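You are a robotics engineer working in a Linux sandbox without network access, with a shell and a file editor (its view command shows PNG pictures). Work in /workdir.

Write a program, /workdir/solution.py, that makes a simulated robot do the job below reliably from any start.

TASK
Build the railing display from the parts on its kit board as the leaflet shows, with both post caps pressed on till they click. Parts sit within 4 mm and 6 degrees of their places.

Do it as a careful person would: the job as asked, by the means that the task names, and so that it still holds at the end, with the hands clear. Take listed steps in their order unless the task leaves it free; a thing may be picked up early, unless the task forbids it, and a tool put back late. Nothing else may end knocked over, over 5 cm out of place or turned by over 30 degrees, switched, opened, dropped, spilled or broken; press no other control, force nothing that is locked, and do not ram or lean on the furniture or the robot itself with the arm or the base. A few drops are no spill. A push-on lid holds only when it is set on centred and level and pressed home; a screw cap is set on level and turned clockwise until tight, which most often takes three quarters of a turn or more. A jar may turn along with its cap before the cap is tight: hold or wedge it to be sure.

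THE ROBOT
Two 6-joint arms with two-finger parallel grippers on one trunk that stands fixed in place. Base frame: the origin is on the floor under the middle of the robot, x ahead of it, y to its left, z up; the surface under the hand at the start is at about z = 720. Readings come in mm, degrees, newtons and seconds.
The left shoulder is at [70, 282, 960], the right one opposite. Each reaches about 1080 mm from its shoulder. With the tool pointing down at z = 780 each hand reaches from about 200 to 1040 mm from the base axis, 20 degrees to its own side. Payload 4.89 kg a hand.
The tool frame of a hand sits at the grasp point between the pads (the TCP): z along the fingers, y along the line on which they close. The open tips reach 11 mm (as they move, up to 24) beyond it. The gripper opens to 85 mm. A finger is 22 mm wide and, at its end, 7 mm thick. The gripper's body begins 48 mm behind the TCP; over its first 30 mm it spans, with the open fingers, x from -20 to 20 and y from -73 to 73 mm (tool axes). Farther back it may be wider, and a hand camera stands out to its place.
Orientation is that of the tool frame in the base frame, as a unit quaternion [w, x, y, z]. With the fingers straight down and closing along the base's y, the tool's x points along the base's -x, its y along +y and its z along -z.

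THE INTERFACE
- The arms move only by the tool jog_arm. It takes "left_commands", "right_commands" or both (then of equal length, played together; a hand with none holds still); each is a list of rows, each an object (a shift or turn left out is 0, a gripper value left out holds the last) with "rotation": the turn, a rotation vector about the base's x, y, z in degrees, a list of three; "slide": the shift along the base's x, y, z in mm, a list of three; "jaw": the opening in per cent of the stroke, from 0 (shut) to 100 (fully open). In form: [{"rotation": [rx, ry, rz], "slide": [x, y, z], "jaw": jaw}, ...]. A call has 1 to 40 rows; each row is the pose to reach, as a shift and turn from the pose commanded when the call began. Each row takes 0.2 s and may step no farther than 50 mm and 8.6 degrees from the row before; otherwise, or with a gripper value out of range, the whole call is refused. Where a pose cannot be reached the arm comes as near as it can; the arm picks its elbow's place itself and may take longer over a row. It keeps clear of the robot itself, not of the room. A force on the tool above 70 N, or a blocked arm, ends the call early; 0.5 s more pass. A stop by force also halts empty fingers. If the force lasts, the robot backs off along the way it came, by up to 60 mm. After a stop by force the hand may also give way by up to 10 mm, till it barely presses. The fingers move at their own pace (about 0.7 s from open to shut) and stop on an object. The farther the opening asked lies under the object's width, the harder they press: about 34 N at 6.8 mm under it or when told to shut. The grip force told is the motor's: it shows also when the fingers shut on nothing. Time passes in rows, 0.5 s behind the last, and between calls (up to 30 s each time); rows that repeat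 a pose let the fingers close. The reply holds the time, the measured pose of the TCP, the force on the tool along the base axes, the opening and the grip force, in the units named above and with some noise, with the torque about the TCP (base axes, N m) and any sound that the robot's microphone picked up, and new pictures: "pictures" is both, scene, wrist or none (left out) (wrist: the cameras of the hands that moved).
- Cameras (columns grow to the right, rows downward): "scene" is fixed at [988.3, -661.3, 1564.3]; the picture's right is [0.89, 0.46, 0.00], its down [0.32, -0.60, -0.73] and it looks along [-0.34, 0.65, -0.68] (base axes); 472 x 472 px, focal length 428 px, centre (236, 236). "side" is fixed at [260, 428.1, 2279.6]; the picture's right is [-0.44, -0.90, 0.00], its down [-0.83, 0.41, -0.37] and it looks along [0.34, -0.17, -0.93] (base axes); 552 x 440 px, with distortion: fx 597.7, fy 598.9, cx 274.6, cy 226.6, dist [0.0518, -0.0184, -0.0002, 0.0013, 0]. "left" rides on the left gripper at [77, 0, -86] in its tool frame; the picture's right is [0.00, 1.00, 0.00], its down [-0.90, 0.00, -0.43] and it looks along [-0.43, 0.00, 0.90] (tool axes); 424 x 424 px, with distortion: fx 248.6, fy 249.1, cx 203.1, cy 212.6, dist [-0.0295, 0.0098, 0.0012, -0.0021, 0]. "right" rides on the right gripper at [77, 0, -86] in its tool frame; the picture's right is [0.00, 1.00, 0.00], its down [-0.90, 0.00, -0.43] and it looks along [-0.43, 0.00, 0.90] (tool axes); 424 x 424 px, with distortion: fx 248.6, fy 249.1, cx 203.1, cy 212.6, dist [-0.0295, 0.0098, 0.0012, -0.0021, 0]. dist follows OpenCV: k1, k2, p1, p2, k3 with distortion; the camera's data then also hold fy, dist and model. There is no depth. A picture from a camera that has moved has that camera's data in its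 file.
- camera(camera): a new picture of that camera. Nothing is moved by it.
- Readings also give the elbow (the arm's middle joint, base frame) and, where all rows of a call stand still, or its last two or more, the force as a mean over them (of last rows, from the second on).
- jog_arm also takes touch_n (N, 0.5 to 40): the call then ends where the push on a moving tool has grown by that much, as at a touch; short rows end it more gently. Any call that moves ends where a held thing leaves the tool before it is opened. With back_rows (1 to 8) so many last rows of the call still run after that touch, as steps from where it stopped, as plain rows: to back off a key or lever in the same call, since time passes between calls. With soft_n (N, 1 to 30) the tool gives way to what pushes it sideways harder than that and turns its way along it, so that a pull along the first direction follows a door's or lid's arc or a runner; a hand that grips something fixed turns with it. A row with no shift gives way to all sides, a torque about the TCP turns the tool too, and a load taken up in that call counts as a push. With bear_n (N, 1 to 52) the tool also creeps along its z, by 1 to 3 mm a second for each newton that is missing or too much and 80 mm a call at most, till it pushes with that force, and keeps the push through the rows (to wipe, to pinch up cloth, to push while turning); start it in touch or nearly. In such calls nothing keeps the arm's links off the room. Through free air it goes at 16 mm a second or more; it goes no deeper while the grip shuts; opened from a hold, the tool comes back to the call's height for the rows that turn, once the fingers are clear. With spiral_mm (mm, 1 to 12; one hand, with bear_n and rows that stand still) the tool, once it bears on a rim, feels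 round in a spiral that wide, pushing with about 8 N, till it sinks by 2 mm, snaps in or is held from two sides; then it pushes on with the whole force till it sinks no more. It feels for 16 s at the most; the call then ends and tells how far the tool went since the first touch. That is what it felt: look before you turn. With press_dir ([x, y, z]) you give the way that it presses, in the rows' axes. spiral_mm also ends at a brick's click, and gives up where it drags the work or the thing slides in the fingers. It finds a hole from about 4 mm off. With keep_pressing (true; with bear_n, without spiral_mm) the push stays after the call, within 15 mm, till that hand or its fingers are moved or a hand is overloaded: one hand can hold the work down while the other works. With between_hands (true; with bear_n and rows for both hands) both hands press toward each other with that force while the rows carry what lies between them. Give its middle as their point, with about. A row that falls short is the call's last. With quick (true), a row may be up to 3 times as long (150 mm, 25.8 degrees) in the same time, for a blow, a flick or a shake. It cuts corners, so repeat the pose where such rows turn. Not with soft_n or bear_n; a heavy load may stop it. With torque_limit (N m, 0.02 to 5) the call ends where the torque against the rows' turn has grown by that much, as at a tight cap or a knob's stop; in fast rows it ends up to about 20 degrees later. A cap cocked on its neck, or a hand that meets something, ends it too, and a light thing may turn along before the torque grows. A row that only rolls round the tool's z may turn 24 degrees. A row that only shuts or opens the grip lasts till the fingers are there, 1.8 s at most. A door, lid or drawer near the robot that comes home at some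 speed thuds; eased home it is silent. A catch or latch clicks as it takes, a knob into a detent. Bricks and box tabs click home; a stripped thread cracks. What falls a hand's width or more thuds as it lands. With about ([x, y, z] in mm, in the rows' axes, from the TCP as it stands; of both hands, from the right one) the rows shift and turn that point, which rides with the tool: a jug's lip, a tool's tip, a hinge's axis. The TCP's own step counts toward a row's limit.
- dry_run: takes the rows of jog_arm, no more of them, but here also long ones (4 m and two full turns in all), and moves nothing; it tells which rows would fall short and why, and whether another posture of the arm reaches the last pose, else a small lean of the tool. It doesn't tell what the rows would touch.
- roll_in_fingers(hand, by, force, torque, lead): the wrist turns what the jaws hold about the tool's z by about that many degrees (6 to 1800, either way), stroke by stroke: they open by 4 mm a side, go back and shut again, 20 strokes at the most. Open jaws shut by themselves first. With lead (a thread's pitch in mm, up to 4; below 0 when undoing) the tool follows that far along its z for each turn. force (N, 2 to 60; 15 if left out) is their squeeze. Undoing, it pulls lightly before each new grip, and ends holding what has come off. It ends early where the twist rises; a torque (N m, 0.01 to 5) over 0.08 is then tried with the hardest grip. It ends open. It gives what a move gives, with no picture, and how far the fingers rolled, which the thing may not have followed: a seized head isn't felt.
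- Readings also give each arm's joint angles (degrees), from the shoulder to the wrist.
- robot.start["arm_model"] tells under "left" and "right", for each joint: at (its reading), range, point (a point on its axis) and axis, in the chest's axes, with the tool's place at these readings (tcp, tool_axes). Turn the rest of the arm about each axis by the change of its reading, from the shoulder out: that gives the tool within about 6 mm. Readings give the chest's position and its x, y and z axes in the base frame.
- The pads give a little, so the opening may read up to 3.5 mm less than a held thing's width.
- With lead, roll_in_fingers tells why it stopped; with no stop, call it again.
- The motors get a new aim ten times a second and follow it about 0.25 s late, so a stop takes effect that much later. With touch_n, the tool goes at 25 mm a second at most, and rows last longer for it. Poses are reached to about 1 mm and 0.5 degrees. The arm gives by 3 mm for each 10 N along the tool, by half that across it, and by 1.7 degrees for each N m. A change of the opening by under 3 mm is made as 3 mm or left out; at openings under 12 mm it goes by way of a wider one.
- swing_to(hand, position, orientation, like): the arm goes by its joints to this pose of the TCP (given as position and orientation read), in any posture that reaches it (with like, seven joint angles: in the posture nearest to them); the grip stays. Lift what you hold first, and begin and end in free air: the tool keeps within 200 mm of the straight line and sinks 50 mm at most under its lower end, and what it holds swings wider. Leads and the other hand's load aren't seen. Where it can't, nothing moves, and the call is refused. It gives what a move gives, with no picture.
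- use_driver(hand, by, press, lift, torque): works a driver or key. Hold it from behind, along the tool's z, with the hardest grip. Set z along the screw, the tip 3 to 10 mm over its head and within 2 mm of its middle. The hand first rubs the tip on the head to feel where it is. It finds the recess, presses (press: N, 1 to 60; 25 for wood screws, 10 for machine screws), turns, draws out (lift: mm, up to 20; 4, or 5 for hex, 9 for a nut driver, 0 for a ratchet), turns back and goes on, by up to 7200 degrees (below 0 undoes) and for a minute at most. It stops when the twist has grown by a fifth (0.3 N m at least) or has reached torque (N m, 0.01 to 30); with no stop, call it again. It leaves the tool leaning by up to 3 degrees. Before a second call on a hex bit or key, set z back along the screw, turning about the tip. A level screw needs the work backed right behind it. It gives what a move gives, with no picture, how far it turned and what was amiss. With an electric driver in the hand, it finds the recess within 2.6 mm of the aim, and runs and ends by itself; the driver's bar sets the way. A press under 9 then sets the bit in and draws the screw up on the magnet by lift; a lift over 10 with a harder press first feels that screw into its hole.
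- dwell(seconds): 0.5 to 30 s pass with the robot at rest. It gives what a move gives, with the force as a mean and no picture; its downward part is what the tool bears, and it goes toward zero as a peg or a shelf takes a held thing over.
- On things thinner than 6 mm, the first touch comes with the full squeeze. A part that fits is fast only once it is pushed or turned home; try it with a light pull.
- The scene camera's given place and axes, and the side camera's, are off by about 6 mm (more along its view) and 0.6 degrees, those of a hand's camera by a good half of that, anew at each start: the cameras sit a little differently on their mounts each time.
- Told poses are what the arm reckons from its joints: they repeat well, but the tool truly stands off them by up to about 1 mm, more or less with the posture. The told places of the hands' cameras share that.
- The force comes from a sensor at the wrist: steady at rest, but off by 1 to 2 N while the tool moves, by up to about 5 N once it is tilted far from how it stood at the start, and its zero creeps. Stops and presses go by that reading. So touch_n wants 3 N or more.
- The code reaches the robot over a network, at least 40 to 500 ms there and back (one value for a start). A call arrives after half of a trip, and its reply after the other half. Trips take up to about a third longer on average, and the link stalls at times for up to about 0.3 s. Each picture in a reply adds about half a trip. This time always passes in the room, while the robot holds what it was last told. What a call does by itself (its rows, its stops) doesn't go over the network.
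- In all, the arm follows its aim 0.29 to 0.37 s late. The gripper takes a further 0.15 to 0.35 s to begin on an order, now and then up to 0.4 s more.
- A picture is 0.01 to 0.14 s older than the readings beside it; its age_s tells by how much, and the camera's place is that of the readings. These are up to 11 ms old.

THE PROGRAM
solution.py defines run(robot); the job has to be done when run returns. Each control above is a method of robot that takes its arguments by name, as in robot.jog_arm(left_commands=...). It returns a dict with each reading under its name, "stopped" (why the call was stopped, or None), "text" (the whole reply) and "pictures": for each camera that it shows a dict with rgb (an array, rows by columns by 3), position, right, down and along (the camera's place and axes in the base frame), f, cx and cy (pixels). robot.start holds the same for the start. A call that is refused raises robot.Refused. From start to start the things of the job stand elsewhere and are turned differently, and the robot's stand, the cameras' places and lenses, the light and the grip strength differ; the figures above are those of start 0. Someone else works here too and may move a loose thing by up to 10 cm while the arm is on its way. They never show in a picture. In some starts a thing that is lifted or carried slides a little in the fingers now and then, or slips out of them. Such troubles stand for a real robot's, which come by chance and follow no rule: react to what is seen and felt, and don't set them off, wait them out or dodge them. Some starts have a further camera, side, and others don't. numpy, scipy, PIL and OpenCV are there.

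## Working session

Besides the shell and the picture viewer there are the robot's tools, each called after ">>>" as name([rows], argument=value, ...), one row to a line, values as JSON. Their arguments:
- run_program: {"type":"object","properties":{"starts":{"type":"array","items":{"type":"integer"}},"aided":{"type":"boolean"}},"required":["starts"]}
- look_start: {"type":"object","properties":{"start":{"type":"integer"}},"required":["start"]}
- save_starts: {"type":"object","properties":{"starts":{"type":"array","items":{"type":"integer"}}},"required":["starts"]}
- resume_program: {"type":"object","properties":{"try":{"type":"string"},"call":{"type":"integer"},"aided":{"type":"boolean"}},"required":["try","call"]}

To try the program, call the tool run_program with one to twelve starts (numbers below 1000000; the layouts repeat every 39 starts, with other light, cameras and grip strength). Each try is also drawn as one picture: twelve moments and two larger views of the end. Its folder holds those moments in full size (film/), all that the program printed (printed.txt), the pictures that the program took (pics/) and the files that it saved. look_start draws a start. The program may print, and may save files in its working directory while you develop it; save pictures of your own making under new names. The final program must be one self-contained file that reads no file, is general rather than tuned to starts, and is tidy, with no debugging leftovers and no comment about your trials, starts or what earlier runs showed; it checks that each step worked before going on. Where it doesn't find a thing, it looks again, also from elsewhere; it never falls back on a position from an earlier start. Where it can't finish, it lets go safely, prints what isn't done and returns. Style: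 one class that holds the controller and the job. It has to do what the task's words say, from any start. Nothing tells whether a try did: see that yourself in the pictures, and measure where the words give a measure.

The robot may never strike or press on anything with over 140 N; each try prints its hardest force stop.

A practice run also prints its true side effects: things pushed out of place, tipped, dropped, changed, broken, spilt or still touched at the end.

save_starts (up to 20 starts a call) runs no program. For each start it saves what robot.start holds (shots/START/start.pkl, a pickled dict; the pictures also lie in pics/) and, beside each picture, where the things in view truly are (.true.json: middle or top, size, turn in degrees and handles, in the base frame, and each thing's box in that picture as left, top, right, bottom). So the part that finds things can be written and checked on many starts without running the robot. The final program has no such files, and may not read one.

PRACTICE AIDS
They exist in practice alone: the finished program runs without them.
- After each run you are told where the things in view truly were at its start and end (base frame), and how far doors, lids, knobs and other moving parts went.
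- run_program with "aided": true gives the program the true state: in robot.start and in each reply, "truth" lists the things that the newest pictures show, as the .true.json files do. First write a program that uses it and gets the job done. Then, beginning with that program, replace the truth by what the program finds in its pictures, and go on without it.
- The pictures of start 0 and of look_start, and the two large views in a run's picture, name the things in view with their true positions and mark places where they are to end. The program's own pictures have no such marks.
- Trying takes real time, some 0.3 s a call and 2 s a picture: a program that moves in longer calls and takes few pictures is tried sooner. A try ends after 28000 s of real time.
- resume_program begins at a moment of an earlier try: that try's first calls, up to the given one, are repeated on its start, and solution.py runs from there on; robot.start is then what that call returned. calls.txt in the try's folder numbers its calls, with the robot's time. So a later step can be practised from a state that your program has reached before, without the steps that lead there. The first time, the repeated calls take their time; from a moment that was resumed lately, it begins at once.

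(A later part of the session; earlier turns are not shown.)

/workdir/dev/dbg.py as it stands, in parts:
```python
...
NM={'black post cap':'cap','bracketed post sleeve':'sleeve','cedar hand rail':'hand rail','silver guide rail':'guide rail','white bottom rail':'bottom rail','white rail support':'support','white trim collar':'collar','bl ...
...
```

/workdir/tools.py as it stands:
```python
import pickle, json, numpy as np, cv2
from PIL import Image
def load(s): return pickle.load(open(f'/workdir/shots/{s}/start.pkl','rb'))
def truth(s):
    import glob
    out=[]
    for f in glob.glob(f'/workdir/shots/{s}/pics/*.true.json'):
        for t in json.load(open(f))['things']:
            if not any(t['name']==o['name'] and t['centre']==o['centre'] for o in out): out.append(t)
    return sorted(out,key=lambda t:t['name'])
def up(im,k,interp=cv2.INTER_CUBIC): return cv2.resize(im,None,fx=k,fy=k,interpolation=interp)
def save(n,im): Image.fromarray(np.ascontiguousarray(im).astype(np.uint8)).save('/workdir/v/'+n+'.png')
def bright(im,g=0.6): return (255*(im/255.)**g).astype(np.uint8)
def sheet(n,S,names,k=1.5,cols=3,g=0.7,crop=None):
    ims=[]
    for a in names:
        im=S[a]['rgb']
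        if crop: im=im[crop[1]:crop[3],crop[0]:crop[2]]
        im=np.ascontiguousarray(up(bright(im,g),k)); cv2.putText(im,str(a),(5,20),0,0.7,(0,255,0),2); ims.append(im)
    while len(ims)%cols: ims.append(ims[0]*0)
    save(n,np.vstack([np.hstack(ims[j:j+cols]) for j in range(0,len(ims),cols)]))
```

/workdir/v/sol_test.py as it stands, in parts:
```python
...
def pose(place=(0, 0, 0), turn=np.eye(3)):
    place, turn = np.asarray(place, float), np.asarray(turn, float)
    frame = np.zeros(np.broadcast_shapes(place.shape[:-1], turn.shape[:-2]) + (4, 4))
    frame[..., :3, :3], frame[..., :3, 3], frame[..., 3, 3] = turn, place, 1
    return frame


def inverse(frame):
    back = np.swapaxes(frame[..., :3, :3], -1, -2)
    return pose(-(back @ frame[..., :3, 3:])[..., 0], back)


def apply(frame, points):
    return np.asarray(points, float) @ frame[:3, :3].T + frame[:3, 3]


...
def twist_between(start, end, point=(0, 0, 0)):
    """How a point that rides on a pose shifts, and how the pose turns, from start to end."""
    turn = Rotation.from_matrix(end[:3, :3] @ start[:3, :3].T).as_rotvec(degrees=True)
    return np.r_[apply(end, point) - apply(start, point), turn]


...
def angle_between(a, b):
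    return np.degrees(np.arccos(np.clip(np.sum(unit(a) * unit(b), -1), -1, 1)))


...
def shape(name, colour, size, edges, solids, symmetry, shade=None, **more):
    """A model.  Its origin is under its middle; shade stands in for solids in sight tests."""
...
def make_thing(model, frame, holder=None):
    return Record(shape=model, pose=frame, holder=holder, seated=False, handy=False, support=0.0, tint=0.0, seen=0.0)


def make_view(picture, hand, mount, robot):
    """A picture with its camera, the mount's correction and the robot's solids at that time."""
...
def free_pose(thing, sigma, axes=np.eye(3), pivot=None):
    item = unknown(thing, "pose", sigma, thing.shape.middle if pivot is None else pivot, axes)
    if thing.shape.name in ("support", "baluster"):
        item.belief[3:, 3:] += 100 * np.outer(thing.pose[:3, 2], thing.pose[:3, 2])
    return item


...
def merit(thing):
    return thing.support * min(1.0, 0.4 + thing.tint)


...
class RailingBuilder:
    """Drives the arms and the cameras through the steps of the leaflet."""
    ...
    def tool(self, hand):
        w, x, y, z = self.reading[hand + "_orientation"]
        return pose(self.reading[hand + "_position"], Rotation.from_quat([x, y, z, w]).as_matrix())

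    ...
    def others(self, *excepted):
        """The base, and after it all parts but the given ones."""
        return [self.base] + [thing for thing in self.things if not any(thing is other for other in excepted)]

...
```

```bash
cd /workdir && cat src/d_search.py; cat dev/dbg.py; cat res.sh build.py sub.py
```

```text
from c_vision import *  # BUILD


# ---------------------------------------------------------------------------- finding the parts

CELL, LAYER, MARGIN = 4.0, 6.0, 64
LEVELS = (PLATE, 0.0, -BOARD_THICKNESS)
TRUSTED = 0.47
MODELS = {model.name: model for model in
          (BASE, COLLAR, SLEEVE, SUPPORT, BOTTOM_RAIL, GUIDE_RAIL, BALUSTER, HAND_RAIL, CAP, LEAFLET)}


def pixel_weights(view, site, known):
    """Maps of the pixels that no known thing fills, and of those with only table or board behind."""
    camera = camera_pose(view)
    eye = camera[:3, 3]
    pixels = np.stack(np.meshgrid(*(np.arange(2, size, 4) for size in view.size)), -1)
    rays = np.dstack([(pixels - view.centre) / view.focus, np.ones(pixels.shape[:2])]) @ camera[:3, :3].T
    rays = (rays / np.maximum(-rays[..., 2:], 0.2)).reshape(-1, 3)
    ground = eye + rays * (eye[2] - site[2, 3] - 4)
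    table = apply(inverse(site), ground + rays * (4 + BOARD_THICKNESS))[:, :2]
    plain = ((table > TABLE_LOW) & (table < TABLE_HIGH)).all(1) & ~hidden(ground, eye, placed(site, ROOM))
    clear = ~hidden(ground, eye, np.concatenate([known, view.robot]), -2.5)
    return [cv2.resize(mask.reshape(pixels.shape[:2]).astype(np.float32), tuple(view.size)) for mask in (clear, plain)]


def flat_grid(low, high):
    xs, ys = np.arange(low[0], high[0], CELL), np.arange(low[1], high[1], CELL)
    return np.stack([*np.meshgrid(xs, ys, indexing="ij"), np.zeros((len(xs), len(ys)))], -1)


def ground_level(places):
    """The height of the base's plate, the board or the table under places in site axes."""
    return np.select([(np.abs(places[..., :2]) < BASE.size[:2] / 2).all(-1),
                      (np.abs(places[..., :2] - BOARD_MIDDLE) < BOARD_HALF).all(-1)], LEVELS[:2], LEVELS[2])


def colour_volume(views, weights, site, grid, colour):
    """A function that tells, for a layer above a flat grid, how surely the colour fills each cell."""
    images = [np.dstack([colour_classes(view)[colour] * clear * (0.4 + 0.6 * plain), clear])
              for view, (clear, plain) in zip(views, weights)]

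    @lru_cache(maxsize=None)
    def layer(number):
        total = np.zeros(grid.shape[:2] + (2,), np.float32)
        for view, image in zip(views, images):
            pixels, inside = project(view, inverse(site) @ camera_pose(view), grid + number * LAYER * UP)
            total += sample(image, pixels) * inside[..., None]
        return np.pad(total[..., 0] / (total[..., 1] + 0.3), MARGIN)

    return layer


def resting(model, turn, level):
    """The pose with that turn, the middle over the origin and the lowest point at that level."""
    x, y, _ = turn @ model.middle
    return pose((-x, -y, level - (model.points[model.colours == model.colour] @ turn.T)[:, 2].min()), turn)


def stances(model):
    """Groups of ways in which a part may stand, lie or lean, as far as its outline tells them apart."""
    def headings(first, last, step):
        return rot("z", np.arange(first, last, step))

    lying = rot("x", 90)
    groups = {"base": [headings(-45, 46, 5)], "collar": [headings(0, 90, 10)], "cap": [headings(0, 90, 15)],
              "support": [[np.eye(3)], headings(0, 180, 20) @ lying],
              "baluster": [[np.eye(3)], headings(0, 180, 5) @ lying],
              "sleeve": [headings(0, 90, 15), headings(0, 180, 5) @ lying,
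                         [heading @ rot("x", lean) @ spin for heading in headings(-45, 46, 15)
                          for lean in (15, 23, 31, 39) for spin in headings(0, 90, 30)]]}
    return groups.get(model.name, [headings(0, 180, 3)])


def thinned(points, count):
    """So many of the points, spread evenly."""
    chosen, distance = [], np.full(len(points), np.inf)
    for _ in range(min(count, len(points))):
        chosen.append(distance.argmax())
        distance = np.minimum(distance, norm(points - points[chosen[-1]], axis=1))
    return points[chosen]


@lru_cache(maxsize=None)
def templates(name):
    """For each stance of a part: the cells that it fills, and cells just beside it."""
    model = MODELS[name]
    own = model.colours == model.colour
    skin = np.concatenate([(model.points[own, None] + model.across[own] * share).reshape(-1, 3)
                           for share in (0.1, 0.3, 0.5)])
    body = thinned(skin, 130)
    ways = rot("z", np.arange(0, 360, 45))[:, :, 0]
    groups = []
    for group in stances(model):
        groups.append([])
        for turn in group:
            stance = resting(model, turn, 0)
            inside = apply(stance, body)
            beside = (inside[:, None] + 11 * ways).reshape(-1, 3)
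            beside = beside[gaps(solid(beside, (0, 0, 0)), placed(stance, model.solids), 10) > 7]
            cells = [np.round(points / (CELL, CELL, LAYER)).astype(int) for points in (inside, thinned(beside, 110))]
            groups[-1].append((stance, *cells))
    return groups


def coarse_search(layer, grid, site, model, count):
    """The likeliest poses of a part in each group of stances, from the colour alone."""
    rows, columns = grid.shape[:2]
    ground = ground_level(grid) * (model is not BASE)

    def mean(cells, level):
        total = np.zeros((rows, columns), np.float32)
        for i, j, k in cells + (MARGIN, MARGIN, round(level / LAYER)):
            total += layer(k)[i:i + rows, j:j + columns]
        return total / len(cells)

    found = []
    for group in templates(model.name):
        best, which = np.zeros((rows, columns), np.float32), np.zeros((rows, columns), int)
        for (number, (_, inside, beside)), level in product(enumerate(group), np.unique(ground)):
            score = (mean(inside, level) - 0.7 * mean(beside, level)) * (ground == level)
            which[score > best] = number
            best = np.maximum(best, score)
        for _ in range(count):
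            cell = np.unravel_index(best.argmax(), best.shape)
            stance = group[which[cell]][0]
            if best[cell] > 0.08:
                found.append(site @ pose(grid[cell] + ground[cell] * UP) @ stance)
            best[(np.abs((grid - grid[cell]) @ stance[:3, :3]) < np.maximum(0.35 * model.size, 20)).all(2)] = 0
    return found


def look_alikes(model):
    """Poses, relative to a fitted one, in which the part has much the same outline."""
    if model is SLEEVE:
        return turns(4, model.size[2])
    rolls = {"bottom rail": [0, 90, 180, 270], "hand rail": [0, 180], "guide rail": [0, 90],
             "cap": [0, 180]}.get(model.name, [0])
    return pose(model.middle, rot("x", rolls)) @ pose(-model.middle)


def middle_of(thing):
    return apply(thing.pose, thing.shape.middle)


def best_fit(views, model, frames, others, sigma=LOOSE, reaches=COARSE_TO_FINE):
    """Fits a model from each of several poses and gives the one that the pictures bear out best."""
    rivals = [make_thing(model, frame) for frame in frames]
    for rival in rivals:
        fit(views, [rival], [free_pose(rival, sigma)], others, reaches)
    return likeliest(rivals)


def settled(views, thing, site, others):
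    """A part that was found nearly flat on the board or the table, put exactly flat on it."""
    local = inverse(site) @ thing.pose
    axis = np.abs(local[2, :3]).argmax()
    normal = local[:3, axis] * np.sign(local[2, axis])
    x, y, _ = apply(local, thing.shape.middle)
    turn = Rotation.from_rotvec(np.cross(normal, UP)).as_matrix() @ local[:3, :3]
    lowest = apply(local, thing.shape.points)[:, 2].min()
    level = min(LEVELS, key=lambda height: abs(height - lowest))
    if angle_between(normal, UP) > 5 or abs(level - lowest) > 5:
        return thing
    flat = best_fit(views, thing.shape, [site @ pose((x, y, 0)) @ resting(thing.shape, turn, level)], others, RESTING, FINE)
    return flat if flat.support > 0.93 * thing.support else thing


def refined(views, thing, site, others):
    """The best of the poses next to a fitted one: shifted or rolled a little, then its look-alikes."""
    model = thing.shape
    axis = model.size.argmax() if model.size.max() > 100 else 2
    for _ in range(2):
        if thing.support < 0.75:
            twists = [np.eye(6)[axis] * shift for shift in (0, -14, 14)] + [np.eye(6)[3 + axis] * turn for turn in (-20, 20)]
            thing = best_fit(views, model, [thing.pose @ nudge(np.eye(4), twist, model.middle) for twist in twists], others)
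    thing = best_fit(views, model, thing.pose @ look_alikes(model), others, LOOSE, FINE)
    return settled(views, thing, site, others)


def clash(thing, site, others):
    """How far a part, as fitted, reaches into other things; negative where it floats clear of all."""
    if any(norm(middle_of(other) - middle_of(thing)) < 0.5 * np.median(thing.shape.size) for other in others):
        return np.inf
    return -gaps(placed(thing.pose, thing.shape.solids), np.concatenate([placed(site, ROOM), solids_of(others)])).min()


def candidates(model, count, views, weights, site, grid, others):
    """Fitted poses for a part that is neither inside other things nor in the air."""
    layer = colour_volume(views, weights, site, grid, model.colour)
    rough = [frame for frame in coarse_search(layer, grid, site, model, count + 2)
             if clash(make_thing(model, frame), site, others) < 25]
    found, distinct = [], []
    for thing in sorted((best_fit(views, model, [frame], others) for frame in rough), key=merit, reverse=True):
        if len(distinct) < count and merit(thing) > 0.12 and clash(thing, site, others + distinct) < 20:
            thing = refined(views, thing, site, others + distinct)
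            if merit(thing) > TRUSTED and abs(clash(thing, site, others + distinct)) < 6 and thing.seen > 30:
                found.append(thing)
                if merit(thing) > 0.6:
                    distinct.append(thing)
    return found


def search(models, views, site, others, low=TABLE_LOW - 20, high=TABLE_HIGH):
    """Looks for a list of parts in a stretch of the table; what is found is masked for the next round."""
    wanted, found, grid = [model.name for model in models], [], flat_grid(low, high)
    for demand in (0.65, 0.55, TRUSTED):
        known = np.concatenate([placed(site, POSTS), solids_of(others[1:] + found, "shade")])
        weights = [pixel_weights(view, site, known) for view in views]
        rivals = [thing for name in dict.fromkeys(wanted)
                  for thing in candidates(MODELS[name], wanted.count(name), views, weights, site, grid, others + found)]
        for thing in sorted(rivals, key=merit, reverse=True):
            if thing.shape.name in wanted and merit(thing) > demand and clash(thing, site, others + found) < 6:
                wanted.remove(thing.shape.name)
                found.append(thing)
        if not wanted:
            break
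    return found


def search_leaflet(views, site, others):
    """The leaflet, which leans back on its stand somewhere behind the board."""
    frames = [site @ pose((x, y, -7), rot("y", 30)) for x in (135, 170) for y in range(-400, 460, 20)]
    leaflet = best_fit(views, LEAFLET, frames, others, np.array([12, 12, 1, 0.1, 1, 4]))
    return [leaflet] if merit(leaflet) > TRUSTED and leaflet.seen > 30 else []


def search_base(views):
    """The display's base: its dark plate gives the rough place, which is then shifted and turned."""
    def fitted(frame):
        base = make_thing(BASE, frame)
        drifts = [unknown(view, "drift", MOUNT_ERROR, view.told[:3, 3]) for view in views]
        fit(views, [base], [free_pose(base, RESTING * (4, 4, 4, 1, 1, 1)), *drifts], [], (14, 12, 9, 6, 4, 3, 3))
        for item in drifts:
            item.owner.drift = item.start
        return base

    level = pose((0, 0, TABLE_Z + BOARD_THICKNESS))
    weights = [(pixel_weights(view, level, view.robot)[0], 1.0) for view in views]
    grid = flat_grid((450, -500), (1250, 900))
    rough = coarse_search(colour_volume(views, weights, level, grid, WALNUT), grid, level, BASE, 4)
    best = max(map(fitted, rough), key=merit, default=make_thing(BASE, level))
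    shifts, spins = pose(np.outer(np.arange(-125, 126, 25), (0, 1, 0))), pose(turn=rot("z", np.arange(-15, 16, 3)))
    for changes in (shifts, spins, shifts, spins):
        if best.support < 0.66:
            best = max(map(fitted, best.pose @ changes), key=merit)
    return best
"""Development wrapper: logs, saves state."""
import os
os.environ.setdefault('OMP_NUM_THREADS','1'); os.environ.setdefault('OPENBLAS_NUM_THREADS','1')
import sys,time,pickle,traceback; sys.path[:0]=['/workdir','/workdir/src','/workdir/dev']
import f_job
from f_job import *
cv2.setNumThreads(1)
np.set_printoptions(precision=1,suppress=True,linewidth=200)
NM={'black post cap':'cap','bracketed post sleeve':'sleeve','cedar hand rail':'hand rail','silver guide rail':'guide rail','white bottom rail':'bottom rail','white rail support':'support','white trim collar':'collar','black baluster':'baluster'}
def log(*a):
    with open('log.txt','a') as f: print(*a,file=f)
def _print(*a): log('PRINT',*a); print(*a)
f_job.print=_print
class Tap:
    def __init__(s,r): s.r=r; s.start=r.start; s.Refused=r.Refused; s.n=0; s.truth=r.start.get('truth'); s.pics=[]; s.tape=[]
    def __getattr__(s,n): return getattr(s.r,n)
    def jog_arm(s,**k):
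        rep=s.r.jog_arm(**k); s.n+=1; h='left' if 'left_commands' in k else 'right'; s.tape.append(('jog',k,{a:b for a,b in rep.items() if a!='truth'}))
        o={a:b for a,b in k.items() if 'commands' not in a}; rows=k[h+'_commands']
        extra=[l for l in rep['text'].split('\n') if not l.startswith(('left_','right_','t:','chest','left joints','right joints'))]
        log('   #%d t%.0f %s n%d %s%s p%s f%s w%.1f'%(s.n,rep['t'],h[0],len(rows),' '.join(a[:-2].strip('_')+str(b) for a,b in o.items() if a!='press_dir'),' jaw%.0f'%(rows[0]['jaw']*.85) if 'jaw' in rows[0] else '',np.array(rep[h+'_position']),np.array(rep[h+'_force']),rep[h+'_grip_width']),(rep['stopped'] or '').split('; the commanded')[0].replace('the force on the tool changed by as much as was asked','TOUCH'),' | '.join(l for l in extra if l not in (rep['stopped'] or '') and not l.startswith('stopped'))[:300])
        return rep
    def camera(s,**k):
        rep=s.r.camera(**k); s.n+=1; s.truth=rep.get('truth'); s.tape.append(('cam',k,rep)); return rep
class Dbg(RailingBuilder):
    def __init__(s,r): super().__init__(Tap(r)); s.t0=time.time(); s.c0=time.process_time(); s.k=0
    def terr(s,th):
        T=[t for t in s.robot.truth or [] if NM.get(t['name'])==th.shape.name]
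        if not T: return ''
        c=apply(th.pose,th.shape.middle+([9,0,0] if th.shape is SLEEVE else 0)); t=min(T,key=lambda t:norm(c-t['centre']))
        return 'vs truth %s yaw %.1f/%d tilt %.1f/%d'%(c-t['centre'],np.degrees(np.arctan2(th.pose[1,0],th.pose[0,0])),t['yaw'],angle_between(th.pose[:3,2],UP),t['tilt'])
    def desc(s,th): return '%s at %s sup %.2f tint %.2f seen %d %s'%(th.shape.name,apply(inverse(s.site),middle_of(th)),th.support,th.tint,th.seen,s.terr(th))
    def view(s,camera,picture=None):
        picture=picture or s.robot.camera(camera=camera)['pictures'][camera]
        v=super().view(camera,picture); v.rgb=picture['rgb']; v.n=s.robot.n; return v
    def overlay(s,views,tag):
        ims=[]
        if not views: return
        for v in views:
            im=np.ascontiguousarray(cv2.resize((255*(v.rgb[:424,:424]/255.)**.75).astype(np.uint8),None,fx=1.5,fy=1.5,interpolation=cv2.INTER_CUBIC))
            for _,t,e in edge_pairs([v],s.others(),[]):
                for p in (project(v,camera_pose(v),apply(t.pose,t.shape.points[e.index]))[0]+.5)*1.5: im[int(p[1]),int(p[0])]=(0,255,0) if not t.holder else (255,0,255)
            ims.append(im)
        while len(ims)>3 and len(ims)%3: ims.append(ims[0]*0)
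        im=np.vstack([np.hstack(ims[j:j+3]) for j in range(0,len(ims),3)])
        cv2.imwrite('o%03d_%s.jpg'%(s.robot.n,tag),im[...,::-1],[1,92])
    def calibrate(s,views,reaches):
        super().calibrate(views,reaches)
        log('calib base',s.site[:3,3],'%.2f'%s.base.support,[twist_between(np.eye(4),s.mounts[h].pose) for h in HANDS])
    def search(s,views,*a,**k):
        n=len(s.things); super().search(views,*a,**k)
        for th in s.things[n:]: log('  found',s.desc(th))
        log('  missing',[m.name for m in s.missing()],'cpu %.0f'%(time.process_time()-s.c0)); s.overlay(views,'search')
    def measure(s,views,thing,belief):
        P=thing.pose; super().measure(views,thing,belief)
        log(' measure #%d'%s.robot.n,s.desc(thing),'drift',*[twist_between(np.eye(4),v.drift,v.told[:3,3])[:3] for v in views]); s.overlay(views,thing.shape.name.split()[0])
    def measure_grip(s,hand,views):
        g=s.grip[hand]; super().measure_grip(hand,views); log(' grip change',twist_between(g,s.grip[hand],apply(inverse(g),(0,0,8))))
    def review(s,views,*a):
        P={id(t):t.pose for t in s.loose()}; L=s.loose(); n=len(s.lost); super().review(views,*a); gone=s.lost[n:]
        log(' review',[(t.shape.name[:3],twist_between(P[id(t)],t.pose,t.shape.middle)) for t in L if t.pose is not P[id(t)] and norm(twist_between(P[id(t)],t.pose,t.shape.middle))>1.2],'GONE' if gone else '',[t.shape.name for t in gone])
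        if gone: s.overlay(views,'gone')
    def pick(s,thing,hand,grasp):
        log('PICK',hand,s.desc(thing),'grasp',grasp[:3,3],'z',(thing.pose@grasp)[:3,2],'x',(thing.pose@grasp)[:3,0]); super().pick(thing,hand,grasp)
    def set_down(s,*a): log('SETDOWN'); super().set_down(*a)
    def advance(s,step):
        log('=== STEP',step.shape.name,step.goal[:3,3],'call',s.robot.n,'real %.0f cpu %.0f'%(time.time()-s.t0,time.process_time()-s.c0)); s.save(); super().advance(step)
    def take_stock(s):
        if not s.base: super().take_stock()
    def save(s):
        class P(pickle.Pickler):
            def persistent_id(_,o): return o.name if isinstance(o,Record) and hasattr(o,'symmetry') else None
        with open('state%03d.pkl'%s.robot.n,'wb') as f: P(f).dump({k:v for k,v in vars(s).items() if k not in('robot','t0','c0','reading','overlay')}|{'reading':{k:v for k,v in s.reading.items() if k not in('pictures','truth')}})
    def restore(s,run,call):
        import glob
        class U(pickle.Unpickler):
            def persistent_load(_,n): return MODELS[n]
        vars(s).update(U(open(glob.glob('/workdir/runs/%s*/state%03d.pkl'%(run,call))[0],'rb')).load()); s.robot.n=call
        for t in s.things: vars(t).setdefault('handy',False)
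        old=s.steps; s.steps=building_steps()
        for a,b in zip(old,s.steps): b.thing=a.thing
    def inspect(s,step,thing,views):
        try: super().inspect(step,thing,views)
        finally: log(' inspect',step.shape.name,'misfit %.1f'%misfit(thing,seat(step,s.site)),twist_between(seat(step,s.site),thing.pose,thing.shape.middle)[:3],'views',len(views))
    def route(s,hand,*a):
        t0=time.process_time(); r=super().route(hand,*a); dt=time.process_time()-t0
        if r is None or dt>1.5: log('  route',hand,None if r is None else len(r),'cpu %.1f'%dt)
        return r
def resumed(run,call):
    def fn(b):
        b.restore(run,call); b.run()
    return fn
def go(robot,fn=None):
    b=Dbg(robot)
    try: (fn or Dbg.run)(b)
    except Exception as e: print('FAIL',repr(e) if isinstance(e,Setback) else traceback.format_exc()[-400:]); log(traceback.format_exc())
    log('END real %.0f cpu %.0f'%(time.time()-b.t0,time.process_time()-b.c0))
    pickle.dump((robot.start,b.robot.tape),open('tape.pkl','wb'))
#!/bin/bash
# res.sh [run call]: write the dev stub
if [ -z "$1" ]; then F="None"; else F="resumed('$1',$2)"; fi
cat > /workdir/solution.py <<EE
import sys; sys.path.insert(0,'/workdir/dev')
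from dbg import *
def run(robot): go(robot,$F)
EE
import glob,sys
out=''
for f in sorted(glob.glob('/workdir/src/?_*.py')):
    t=''.join(l for l in open(f) if not l.rstrip().endswith('# BUILD')).strip('\n')
    out+=t+'\n\n\n'
open(sys.argv[1] if len(sys.argv)>1 else '/workdir/solution.py','w').write(out.rstrip('\n')+'\n')
def sub(f,a,b):
    f={'a':'src/a_geometry.py','b':'src/b_parts.py','c':'src/c_vision.py','d':'src/d_search.py','e':'src/e_plan.py','f':'src/f_job.py'}.get(f,f); f='/workdir/'+f
    t=open(f).read(); assert t.count(a)>=1,(f,a); open(f,'w').write(t.replace(a,b))
def between(f,a,b,new):
    f='/workdir/'+{'a':'src/a_geometry.py','b':'src/b_parts.py','c':'src/c_vision.py','d':'src/d_search.py','e':'src/e_plan.py','f':'src/f_job.py'}.get(f,f)
    t=open(f).read(); i=t.index(a); j=t.index(b,i) if b else len(t); open(f,'w').write(t[:i]+new+t[j:])
```

```bash
cd /workdir && cp -r src src_013 && cat dev/grab.py dev/replay.py dev/sv.py dev/sim.py dev/show.py; ls runs | tr '\n' ' '; ls grips | wc -l; df -h /workdir | tail -1
```

```text
"""replays tapes and stores the inputs of each measure_grip"""
from replay import *
import copy
class P(pickle.Pickler):
    def persistent_id(_,o): return o.name if isinstance(o,Record) and hasattr(o,'symmetry') else None
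class G(Dbg):
    def overlay(s,*a): pass
    def save(s): pass
    def measure_grip(s,hand,views):
        V=[Record(**{**vars(v),'shades':None,'tints':None,'classes':None}) for v in views]
        with open('/workdir/grips/%s_%03d.pkl'%(s.name,s.robot.n),'wb') as f:
            P(f).dump(dict(hand=hand,views=V,truth=s.robot.truth,state={k:getattr(s,k) for k in ('base','things','load','grip','mounts')},reading={k:v for k,v in s.reading.items() if k not in('pictures','truth')}))
        super().measure_grip(hand,views)
os.makedirs('/workdir/grips',exist_ok=True)
for run in sys.argv[1:]:
    R=Replay(run); first=min(int(f[-7:-4]) for f in glob.glob(R.dir+'state*.pkl'))
    os.makedirs('/tmp/w%d'%os.getpid(),exist_ok=True); os.chdir('/tmp/w%d'%os.getpid())
    b=G(R); b.name=run; b.restore(run,first); R.i=first; f_job.print=lambda *a:None
    try: b.build()
    except Exception as e: print(repr(e)[:100])
    print(run,b.robot.n,len(R.tape),flush=True)
from dbg import *
import glob
class Replay:
    class Refused(Exception): pass
    def __init__(s,run):
        s.dir=glob.glob('/workdir/runs/%s*/'%run)[0]
        s.start,s.tape=pickle.load(open(s.dir+'tape.pkl','rb')); s.i=0
        s.first=min(int(f[-7:-4]) for f in glob.glob(s.dir+'state*.pkl')) if open(s.dir+'log.txt').read().startswith('===') else 0
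    def next(s,kind):
        k,a,rep=s.tape[s.i]; s.i+=1
        assert k==kind,(s.i,k,kind)
        return rep
    def jog_arm(s,**k): return s.next('jog')
    def camera(s,**k): return s.next('cam')
def views_of(b,R,calls):
    V=[]
    for n,(k,a,rep) in enumerate(R.tape[:max(calls)-R.first],1+R.first):
        if k=='jog': b.reading=rep
        elif n in calls:
            h=a['camera']; v=b.view(h,rep['pictures'][h]); v.n=n; v.truth=rep.get('truth'); V.append(v); b.robot.truth=v.truth
    return V
def at(run,call):
    os.chdir('/workdir/v'); R=Replay(run); b=Dbg(R); b.restore(run,call); R.i=call-R.first; return b,R
"""offline survey from a tape"""
from replay import *
from tools import save,bright,up
def survey_views(run,verbose=False):
    os.makedirs('/tmp/w%d'%os.getpid(),exist_ok=True); os.chdir('/tmp/w%d'%os.getpid()); R=Replay(run); b=Dbg(R); b.overlay=lambda *a:None
    b.find_base()
    calls=[n for n,(k,a,r) in enumerate(R.tape[:28],1) if k=='cam']
    V=views_of(b,R,calls)
    T=[]
    for t in [t for v in V for t in v.truth or []]+list(R.start.get('truth') or []):
        if not any(t['name']==o['name'] and norm(np.subtract(t['centre'],o['centre']))<5 for o in T): T.append(t)
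    b.robot.truth=T
    return b,V
def draw(v,things,k=1.5,col=(0,255,0),crop=None):
    im=np.ascontiguousarray(up(bright(v.rgb,.75),k))
    for _,t,e in edge_pairs([v],things,[]):
        for p in (project(v,camera_pose(v),apply(t.pose,t.shape.points[e.index]))[0]+.5)*k: cv2.circle(im,(int(p[0]),int(p[1])),0 if k<2.5 else 1,col,-1)
    return im
def grid(n,ims,cols):
    ims=list(ims)
    while len(ims)%cols: ims.append(ims[0]*0)
    save(n,np.vstack([np.hstack(ims[j:j+cols]) for j in range(0,len(ims),cols)]))
def crops(V,things,centre,n=6,half=80,k=2.6):
    out=[]
    for v in V:
        p,ok=project(v,camera_pose(v),centre[None])
        if ok[0]:
            im=np.pad(draw(v,things,k),((300,300),(300,300),(0,0))); x,y=(p[0]*k+300).astype(int); h=int(half*k)
            out.append((norm(p[0]-212)+norm(camera_pose(v)[:3,3]-centre),im[y-h:y+h,x-h:x+h]))
    return [o[1] for o in sorted(out,key=lambda o:o[0])[:n]]
def report(b,allp=False):
    out=[]
    for th in b.things:
        T=[t for t in b.robot.truth if NM.get(t['name'])==th.shape.name]
        c=apply(th.pose,th.shape.middle+([9,0,0] if th.shape is SLEEVE else 0))
        if th.shape is LEAFLET: continue
        if not T: out.append('?'+b.desc(th)); continue
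        t=min(T,key=lambda t:norm(c-t['centre'])); tilt=angle_between(th.pose[:3,2],UP)
        dt=abs(tilt-t['tilt'])
        if th.shape in (BALUSTER,SUPPORT,COLLAR): dt=min(dt,abs(180-tilt-t['tilt']))
        if allp or norm(c-t['centre'])>3 or dt>3 or merit(th)<.55: out.append(('BAD ' if norm(c-t['centre'])>3 or dt>3 else 'low ')+b.desc(th))
    return out
if __name__=='__main__':
    for run in sys.argv[1:]:
        t0=time.process_time(); b,V=survey_views(run); b.calibrate(V,COARSE_TO_FINE); b.search(V); b.calibrate(V,FINE)
        print(run,'missing',[m.name for m in b.missing()],'cpu %.0f'%(time.process_time()-t0),flush=True)
        for l in report(b): print('   ',l)
        b.robot.n=0; b.save(); os.rename('state000.pkl','/workdir/surv/%s.pkl'%run.split('start')[-1])
"""planner test with an ideal robot and no pictures"""
from replay import *
from tools import truth
class Fake:
    class Refused(Exception): pass
    def __init__(s):
        s.T={h:PARKED[h].copy() for h in HANDS}; s.w=dict.fromkeys(HANDS,85.); s.t=0; s.start=s.rep(); s.width=None; s.heard=None
    def rep(s):
        r={'t':s.t,'stopped':None,'text':''}
        for h in HANDS:
            q=Rotation.from_matrix(s.T[h][:3,:3]).as_quat(); r[h+'_position']=s.T[h][:3,3].tolist(); r[h+'_orientation']=[q[3],*q[:3]]
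            r[h+'_joint angles']=np.insert(solve_arm(h,s.T[h])[0],2,0); r[h+'_grip_width']=s.w[h]; r[h+'_force']=[0,0,0.]
        return r
    def jog_arm(s,**k):
        h='left' if 'left_commands' in k else 'right'; rows=k[h+'_commands']; r=rows[-1]; s.t+=.2*len(rows)+.8
        s.T[h]=nudge(s.T[h],np.r_[r.get('slide',[0,0,0]),r.get('rotation',[0,0,0])].astype(float),s.T[h][:3,3])
        if 'jaw' in r: s.w[h]=max(r['jaw']*.85,s.width or 0)
        out=s.rep()
        if 'bear_n' in k: out['heard']='snap'
        return out
class Sim(Dbg):
    def view(s,c,picture=None): return Record(told=s.tool(c)@pose(CAMERA_PLACE,rot('y',-CAMERA_SLANT)))
    def measure(s,views,thing,belief): thing.support=thing.tint=.9; thing.seen=200
    def measure_grip(s,*a): return True
    def review(s,*a,**k): return []
    def inspect(s,step,thing,*a): thing.seated,step.thing=True,thing; s.line+=' ' 
    def save(s): pass
    def find_missing(s,*a): raise Setback('lost')
    def search_table(s): pass
    def pick(s,thing,hand,grasp,*a):
        s.line+='%s:%s%d'%(thing.shape.name[:3],hand[0],angle_between((thing.pose@grasp)[:3,2],-UP)); s.robot.r.width=thing.shape.size[1]; super().pick(thing,hand,grasp,*a); s.robot.r.width=None
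    def set_down(s,h):
        th=s.load[h]; super().set_down(h); s.line+='>[%d %d %s]'%(*apply(inverse(s.site),middle_of(th))[:2],'up' if th.pose[2,2]>.5 else 'head' if th.pose[2,2]<-.5 else 'ly%d'%np.degrees(np.arctan2(th.pose[1,2],th.pose[0,2])))
    def look_at(s,*a):
        v=super().look_at(*a)
        if v is None: s.line+='(blind)'
        return v
def tpose(t):
    m=MODELS[NM[t['name']]]; c=np.array(t['centre'],float)
    if t['tilt']>2 and m is SLEEVE and t['tilt']<60: R=rot('x',t['tilt'])@rot('z',t['yaw'])
    elif t['tilt']>60 and m is SLEEVE: R=rot('z',{-83:-5,16:16,0:0,92:2}.get(int(t['yaw']),0))@rot('y',90)@rot('z',{-83:-90,16:90,0:180,92:90}.get(int(t['yaw']),0))
    elif t['tilt']>60: R=rot('z',t['yaw'])@rot('x',90)
    else: R=rot('z',t['yaw'])
    if t['tilt']>60 and m is SLEEVE: c[2]={-83:759,0:757}.get(int(t['yaw']),748)
    return make_thing(m,pose(c-R@(m.middle+([9,0,0] if m is SLEEVE else 0))+(UP*5 if 2<t['tilt']<30 and m is not SLEEVE else 0),R))
def make(i):
    os.makedirs('/tmp/w%d'%os.getpid(),exist_ok=True); os.chdir('/tmp/w%d'%os.getpid()); open('log.txt','w')
    b=Sim(Fake()); b.line=''
    class U(pickle.Unpickler):
        def persistent_load(_,n): return MODELS[n]
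    if os.path.exists('/workdir/surv/%d.pkl'%i):
        S=U(open('/workdir/surv/%d.pkl'%i,'rb')).load(); b.base,b.things=S['base'],S['things']; b.line='* '
        for t in b.things: vars(t).update({k:v for k,v in vars(make_thing(t.shape,t.pose)).items() if k not in vars(t)})
    else:
        T=truth(i); from colstat import site as tsite; b.base=make_thing(BASE,tsite(T))
        b.things=[tpose(t) for t in T if t['name'] in NM]+[make_thing(LEAFLET,b.site@pose((134,385,-7),rot('y',30)))]
    for k,m in enumerate(b.missing()): b.line+='+'+m.name[:3]; b.things.append(make_thing(m,b.site@pose((-100,260+80*k,0))))
    return b
if __name__=='__main__':
    for i in map(int,sys.argv[1:]):
        t0=time.process_time(); b=make(i); msgs=[]; f_job.print=lambda *a:msgs.append(' '.join(map(str,a)))
        try: b.build()
        except Setback as e: msgs.append(str(e))
        print(i,b.site[:2,3].astype(int),b.line,'t%d cpu%d'%(b.robot.r.t,time.process_time()-t0),list(dict.fromkeys(msgs)) or '',flush=True)
import sys,re,glob
f=glob.glob('/workdir/runs/%s*/log.txt'%sys.argv[1])[0]
L=open(f).read().split('\n'); lo=int(sys.argv[2]) if len(sys.argv)>2 else 0; hi=int(sys.argv[3]) if len(sys.argv)>3 else 10**6
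mode=sys.argv[4] if len(sys.argv)>4 else 'some'
n=0
for l in L:
    m=re.match(r'\s+#(\d+) ',l)
    if m: n=int(m[1])
    if not lo<=n<=hi: continue
    if mode!='all':
        if l.startswith(' review []  []') or l.startswith('  found'): continue
        if m and not re.search('stopped|soft|bear|leant|sound|click|thud|fell|short',l): continue
    l=re.sub(r' +',' ',l).replace('[ ','[').replace(' ]',']').replace('the ','').replace('stopped in row','row').replace(' (left hand)','').replace(' (right hand)','').replace('array','')
    print(l[:210])
003_start0 004_start0 005_start0 006_start10 006_start2 006_start31 006_start37 007_start0 008_start0 009_start0 010_start0 011_start0 012_start1 012_start2 012_start3 012_start4 012_start5 012_start6 013_start10 013_start19 013_start25 013_start3 013_start31 013_start33 013_start37 013_start38 013_start7 013_start8 130
/dev/vda        252G  3.6G   78G   5% /
```

```bash
cd /workdir/dev && (timeout 560 python grab.py 013_start10 013_start25 > /tmp/g1.txt 2>&1 &) ; timeout 560 python grab.py 013_start8 013_start3/ 2>&1 | tail -3; cat /tmp/g1.txt; ls ../grips | sed 's/_[0-9]*.pkl//' | sort | uniq -c
```

```text
    s.start,s.tape=pickle.load(open(s.dir+'tape.pkl','rb')); s.i=0
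                               ~~~~^^^^^^^^^^^^^^^^^^^^^^^
FileNotFoundError: [Errno 2] No such file or directory: '/workdir/runs/013_start3/film/tape.pkl'
     13 013_start10
     42 013_start19
     10 013_start31
     37 013_start33
      3 013_start38
     38 013_start7
      8 013_start8
```

```bash
cd /workdir && cat > dev/ge.py <<'EOF'
"""evaluate measure_grip variants on stored inputs"""
from replay import *
class U(pickle.Unpickler):
    def persistent_load(_,n): return MODELS[n]
class R0:
    start={}; Refused=Exception
def load(f):
    D=U(open(f,'rb')).load(); b=RailingBuilder(R0()); vars(b).update(D['state']); b.reading=D['reading']
    V=[]
    for v in D['views']:
        w=make_view(dict(right=v.told[:3,0],down=v.told[:3,1],along=v.told[:3,2],position=v.told[:3,3],rgb=v.rgb,f=1,cx=0,cy=0),v.hand,v.mount,v.robot)
        v.shades,v.tints=w.shades,w.tints; V.append(v)
    return b,D['hand'],V,D['truth']
def err(th,T):
    T=[t for t in T or [] if NM.get(t['name'])==th.shape.name]
    if not T: return None
    c=apply(th.pose,th.shape.middle+([9,0,0] if th.shape is SLEEVE else 0)); t=min(T,key=lambda t:norm(c-t['centre']))
    tilt=angle_between(th.pose[:3,2],UP); dt=min(abs(tilt-t['tilt']),abs(180-tilt-t['tilt']))
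    if norm(c-t['centre'])>40: return None
    return np.r_[c-t['centre'],dt]
if __name__=='__main__':
  for f in sorted(glob.glob('/workdir/grips/*.pkl'))[int(sys.argv[1])::2]:
    b,hand,V,T=load(f); thing=b.load[hand]; tool=b.tool(hand); P=thing.pose.copy(); out=[]
    for sig in (np.array([1,.8,1,.5,.7,.5]),IN_HAND):
        r=make_thing(thing.shape,P)
        fit(V,[r],[free_pose(r,sig,tool[:3,:3],apply(inverse(r.pose),tool[:3,3]+8*tool[:3,2]))],b.others(thing))
        out.append((r,err(r,T)))
    d=twist_between(inverse(tool)@out[0][0].pose,inverse(tool)@out[1][0].pose,apply(inverse(b.grip[hand]),(0,0,8)))
    if norm(d)>1.0: print(f[19:-4],thing.shape.name[:6],len(V),'d',d,*['| m%.2f s%d e%s'%(merit(r),r.seen,e) for r,e in out],flush=True)
EOF
cd dev; (python ge.py 0 > /tmp/ge0.txt &) ; python ge.py 1 > /tmp/ge1.txt; sleep 3; cat /tmp/ge0.txt /tmp/ge1.txt | sort | sed 's/  */ /g'
```

```text
start10_369 balust 1 d [ 1. 0.1 -1.2 0. -0.5 -0. ] | m0.86 s61 e[-0.4 1.7 -0.4 0.6] | m0.87 s61 e[-0.8 2.5 0.2 0.2]
start10_391 balust 1 d [-2.7 -0.3 3.2 -0.1 3.8 0.1] | m0.73 s59 e[-0.1 2.1 9.1 0. ] | m0.79 s51 e[-0.7 2.5 8.6 3.7]
start10_396 balust 2 d [10.5 0.2 1.9 0.1 -4.2 -0. ] | m0.49 s103 e[-1. 1.7 7.5 4.5] | m0.89 s107 e[-0.8 1.7 -0.7 0.3]
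start10_420 balust 1 d [-1.4 0. 1.8 0. 1.2 -0. ] | m0.82 s59 e[ 0.5 1.5 -0.7 0.2] | m0.83 s57 e[ 1. 1. -1. 1.3]
start19_312 balust 1 d [ 0.8 -0.1 -0.9 -0. -0.4 0. ] | m0.85 s58 e[1.1 0.4 0.6 0.5] | m0.85 s58 e[0.7 1. 1.1 0.3]
start19_378 balust 1 d [-2.5 0.3 2.6 0.1 1.3 -0.1] | m0.72 s59 e[-0.1 0.3 -0.4 0.6] | m0.75 s54 e[ 1.4 -0.9 -0.5 1.1]
start19_383 balust 2 d [ 2.9 -0.3 -2.7 -0.1 -2.1 0.1] | m0.74 s103 e[ 2.9 0.4 -0.7 2.8] | m0.89 s105 e[ 1.6 0.3 -0.5 0.8]
start31_093 collar 1 d [-1.4 0.3 1.3 -0. 3.9 -0.1] | m0.46 s112 e[ 0.1 -1.2 -1. 0.8] | m0.48 s115 e[ 0.4 -1.4 -1.1 3.1]
start31_298 collar 1 d [-0.5 0.1 0.6 -0. 1.2 -0.2] | m0.65 s116 e[ 0.3 -0.6 -0.5 0.5] | m0.68 s117 e[ 0.3 -0.6 -0.8 0.7]
start31_310 collar 2 d [ 0.2 0.8 -0.9 -0. 0.9 0.2] | m0.78 s54 e[1.3 0.4 0.3 0.6] | m0.77 s54 e[0.4 0.6 1.6 1.5]
start33_037 collar 1 d [-1.7 -0.3 1.8 -0. 4.2 0.1] | m0.47 s118 e[-1.5 -0.3 -1. 2.8] | m0.53 s119 e[-1.6 0. -1.5 1.7]
start33_048 collar 2 d [ 1.6 0.1 -1. 0.1 -1.2 -0.1] | m0.77 s71 e[-0.3 0.5 -0.1 0.5] | m0.79 s72 e[-0.3 -0.3 0.9 1.7]
start33_138 suppor 1 d [-0.8 -0. 0.8 0. 0.1 -0. ] | m0.62 s53 e[-1.1 -1.8 1.8 0.5] | m0.66 s53 e[-0.8 -0.8 1.2 0.5]
start33_256 balust 1 d [ 0.8 -0. -0.9 -0. -0.1 0. ] | m0.87 s61 e[ 0.5 -1. -0.6 0.3] | m0.88 s61 e[-0.3 -0.6 0.1 0.2]
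start33_278 balust 1 d [ 0.7 -0. -0.8 -0. -0.3 0. ] | m0.88 s61 e[ 0.2 -0.6 -1.2 0.4] | m0.89 s61 e[-0.2 -0.4 -0.6 0.1]
start33_422 cap 2 d [-0.7 0. 0.3 0. 0.7 -0.1] | m0.51 s114 e[0.8 0.9 0.3 0.2] | m0.51 s114 e[1.6 0.9 0.1 0.9]
start38_089 collar 1 d [-0.6 -0. 0.4 0. 1.4 -0. ] | m0.54 s116 e[ 0.7 0.1 -1. 1. ] | m0.55 s115 e[ 0.7 0.2 -1. 0.8]
start38_100 collar 2 d [ 0.1 0.3 -3.7 0.1 -4.4 -0.1] | m0.70 s81 e[-0.1 -0.6 -0.7 1.7] | m0.74 s82 e[-0.3 1.7 0.6 2.7]
start7_093 collar 1 d [-0.9 -0.2 1. -0.2 -0.1 -0.3] | m0.58 s98 e[0.7 0.1 0.2 0.3] | m0.60 s98 e[ 2. -0.1 -0.2 0.4]
start7_098 collar 2 d [ 0.8 0.2 -1.3 0.1 0.4 0.2] | m0.58 s118 e[1.4 0.4 0.1 0.3] | m0.60 s118 e[-0. 0.5 0.6 0.7]
start7_132 collar 2 d [ 1.5 -0.6 -1.7 -0.3 0.9 -0.3] | m0.60 s101 e[-0.1 0.2 0.2 0.5] | m0.65 s105 e[-2.3 -0.1 0.5 1.3]
start7_231 sleeve 1 d [-7. 0.5 8.9 0.5 4.8 0.1] | m0.41 s81 e[-1.2 3. 3.1 4.8] | m0.77 s79 e[-0.7 0.6 0.4 0. ]
start7_441 balust 1 d [-3.1 0.3 3.6 0.1 1.7 -0.1] | m0.75 s57 e[-0.2 0.6 0. 0.6] | m0.74 s54 e[ 1.6 -1.1 -0.5 1.8]
start7_446 balust 2 d [ 3.9 -0.1 -4. -0. -2.9 0. ] | m0.68 s103 e[ 2.4 0.6 -0.6 2.4] | m0.89 s105 e[0.5 0.5 0.1 0.7]
start8_048 collar 2 d [ 1.4 0. -1.6 -0.1 0.9 0.1] | m0.57 s112 e[ 0.3 0.3 -0.1 0.2] | m0.58 s109 e[-1.8 0.3 0.3 0.6]
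```

```bash
cd /workdir && grep -h "PRINT" runs/013_*/log.txt | sort | uniq -c | sort -rn | cut -c1-200; for r in $(grep -l "met something on their" runs/013_*/log.txt); do echo $r; grep -B9 -m2 "met something on their" $r | sed 's/  */ /g' | cut -c1-230; done
```

```text
      8 PRINT sleeve: no hand can take it where it lies; trying again
      7 PRINT baluster: there is no place to set the baluster down; trying again
      6 PRINT sleeve: it is nowhere to be seen; trying again
      6 PRINT collar: there is no place to set the collar down; trying again
      4 PRINT collar: the collar slipped out of the fingers; trying again
      4 PRINT The railing display is built and both caps have clicked.
      3 PRINT sleeve: the sleeve is no longer where it was; trying again
      3 PRINT Not done: a sleeve is not put in; a support is not put in; a bottom rail is not put in; a guide rail is not put in; a baluster is not put in; a baluster is not put in; a baluster is not 
      1 PRINT there is no clear way for the right hand
      1 PRINT the right hand fell short: None
      1 PRINT hand rail: the hand rail slipped out of the fingers; trying again
      1 PRINT collar: the fingers met something on their way to the collar; trying again
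      1 PRINT collar: the collar is no longer where it was; trying again
      1 PRINT collar: it has shifted in the fingers; trying again
      1 PRINT baluster: it sits askew; trying again
      1 PRINT Not done: a sleeve is not put in; a sleeve is not put in; a support is not put in; a bottom rail is not put in; a guide rail is not put in; a baluster is not put in; a baluster is not pu
      1 PRINT Not done: a collar is not put in; a collar is not put in; a sleeve is not put in; a sleeve is not put in; a support is not put in; a bottom rail is not put in; a guide rail is not put in
      1 PRINT Not done: a baluster is not put in; a baluster is not put in; a baluster is not put in; a hand rail is not put in; a cap is not put in; a cap is not put in
runs/013_start31/log.txt
 missing ['sleeve'] cpu 142
PICK left collar at [ -9.3 394.5 9. ] sup 0.74 tint 0.94 seen 549 vs truth [-0.6 0.9 0.6] yaw 5.3/-175 tilt 0.1/0 grasp [ -0. -30.1 22.4] z [-0. 0.5 -0.9] x [-0.1 0.9 0.5]
 #139 t455 r n21 p[ 480.2 -399.6 1150.5] f[ 0.8 0.2 -0.3] w85.2 
 #140 t456 l n1 jaw85 p[ 519.4 449.6 1099.8] f[-0.9 -0.2 -0.3] w84.7 
 #141 t461 l n20 p[809.2 513.3 814.4] f[-1. -0.2 -1.7] w84.7 
 review [('cap', array([ 1.4, -2. , -0.4, -0. , -0.3, -0.3])), ('col', array([ 0.7, -2. , -0.9, -1.6, 0.2, -0.1]))] []
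 #143 t463 l n1 p[810.3 519.6 802. ] f[-0.6 0.1 -1.4] w84.7 
 #144 t466 l n12 touch6 p[807.9 544.7 760.5] f[-1.5 0.3 0. ] w85.2 stopped in row 12 (left hand): TOUCH 
 #145 t468 l n4 p[809.8 512. 814.1] f[-1.2 0.3 -2.3] w84.7 
PRINT collar: the fingers met something on their way to the collar; trying again
```

```bash
cd /workdir && python dev/show.py 013_start7 504 540 all | cut -c1-260
```

```text
 #505 t1212 r n33 p[480. -399.6 1150.4] f[0.8 0. 0.1] w68.4 
 #506 t1214 l n1 jaw72 p[812.8 352.6 1031.3] f[-0.7 0.5 -0.8] w72.4 
 #507 t1219 l n20 p[848.8 565.5 828.] f[-1. 0.7 -1.3] w72.4 
 review [] []
 #509 t1220 l n1 p[852.3 567.4 812.1] f[-1.1 0.7 -1.5] w72.4 
 #510 t1223 l n11 touch6 p[865.6 567.5 758.9] f[-1.1 1.4 -1.1] w72.4 
 #511 t1225 l n1 jaw0 p[865.5 567.5 758.9] f[-1. 1.3 -1.4] w60.1 
 #512 t1227 l n5 p[865.5 567.5 804.2] f[-0.7 1.2 -2.3] w60.1 
 measure #513 cap at [55.1 385.6 62.7] sup 0.66 tint 0.79 seen 75 vs truth [0.4 0.4 0.9] yaw 5.0/-85 tilt 0.3/0 drift [0. 0. 0.]
 grip change [-0.5 0.6 -0.5 -0.5 -0.1 -0.1]
 #514 t1234 l n34 p[809.3 12.5 1015.2] f[-0.5 1.5 -2.] w60.1 
 #515 t1240 r n22 p[843. -101.4 1028.8] f[-4.4 -0.9 -4.4] w68.4 
 measure #518 cap at [-0.5 -169.9 274.] sup 0.70 tint 0.91 seen 114 vs truth [0.1 -0.1 -0.1] yaw 0.0/-90 tilt 0.3/0 drift [-0.4 -0.3 -0.1] [0.9 -0.4 0.2]
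 grip change [0.2 -0.4 0.2 0.3 0.3 0.]
 #519 t1242 l n1 p[809.5 12.6 1017.3] f[-0.8 0.6 -2.3] w60.1 
 #520 t1243 l n1 p[810.7 12.8 1016.2] f[-1.3 0.7 -2.5] w60.1 
 #521 t1244 l n1 p[809.5 12.7 1017.2] f[-1. 0.6 -2.1] w60.1 
 #522 t1247 l n13 touch9.0 soft3 p[809.8 12.5 998.2] f[-0.1 1.3 3.4] w60.1 
 #523 t1249 l n1 jaw72 p[809.8 12.5 998.3] f[-0.8 0.8 -1.6] w71.9 heard: snap
 #524 t1251 l n6 p[791. 12.8 1062.8] f[-0.6 0.8 -2.] w71.9 
 #525 t1253 l n1 jaw0 p[791. 12.8 1062.8] f[-0.9 1. -2.] w0.0 
 #526 t1254 l n2 p[815.3 12.1 1054.2] f[-1. 0.9 -1.6] w0.0 
 #527 t1257 l n12 touch6 p[815.4 12.8 1030.6] f[-0.5 0.7 -0.1] w0.0 row 12: TOUCH 
 #528 t1259 l n3 p[814.2 13.1 1054.1] f[-0.8 1.1 -2.1] w0.0 
 #529 t1261 l n1 jaw85 p[814.1 13. 1054.8] f[-1. 0.9 -2.3] w85.1 
 measure #531 cap at [0. -170.1 257.] sup 0.85 tint 0.88 seen 130 vs truth [-0.4 0.7 -0.1] yaw 0.0/-90 tilt 0.4/0 drift [-0.3 -0.2 -0.] [1. -0.5 0.2]
 inspect cap misfit 0.1 [-0. 0. -0.] views 2
 #532 t1264 l n8 p[665.4 98.3 1129.4] f[-1.3 1.5 -2.7] w85.1 
 #534 t1272 r n36 p[627.8 -136.4 1038.3] f[-4.8 -2.8 -6.7] w68.4 
 #536 t1277 l n17 p[520.6 449.4 1099.4] f[0.1 0.8 -1.3] w85.1 
 #537 t1281 r n19 p[480.3 -400.1 1150.1] f[0.1 0.1 0.5] w68.4 
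PRINT The railing display is built and both caps have clicked.
END real 1086 cpu 190
```

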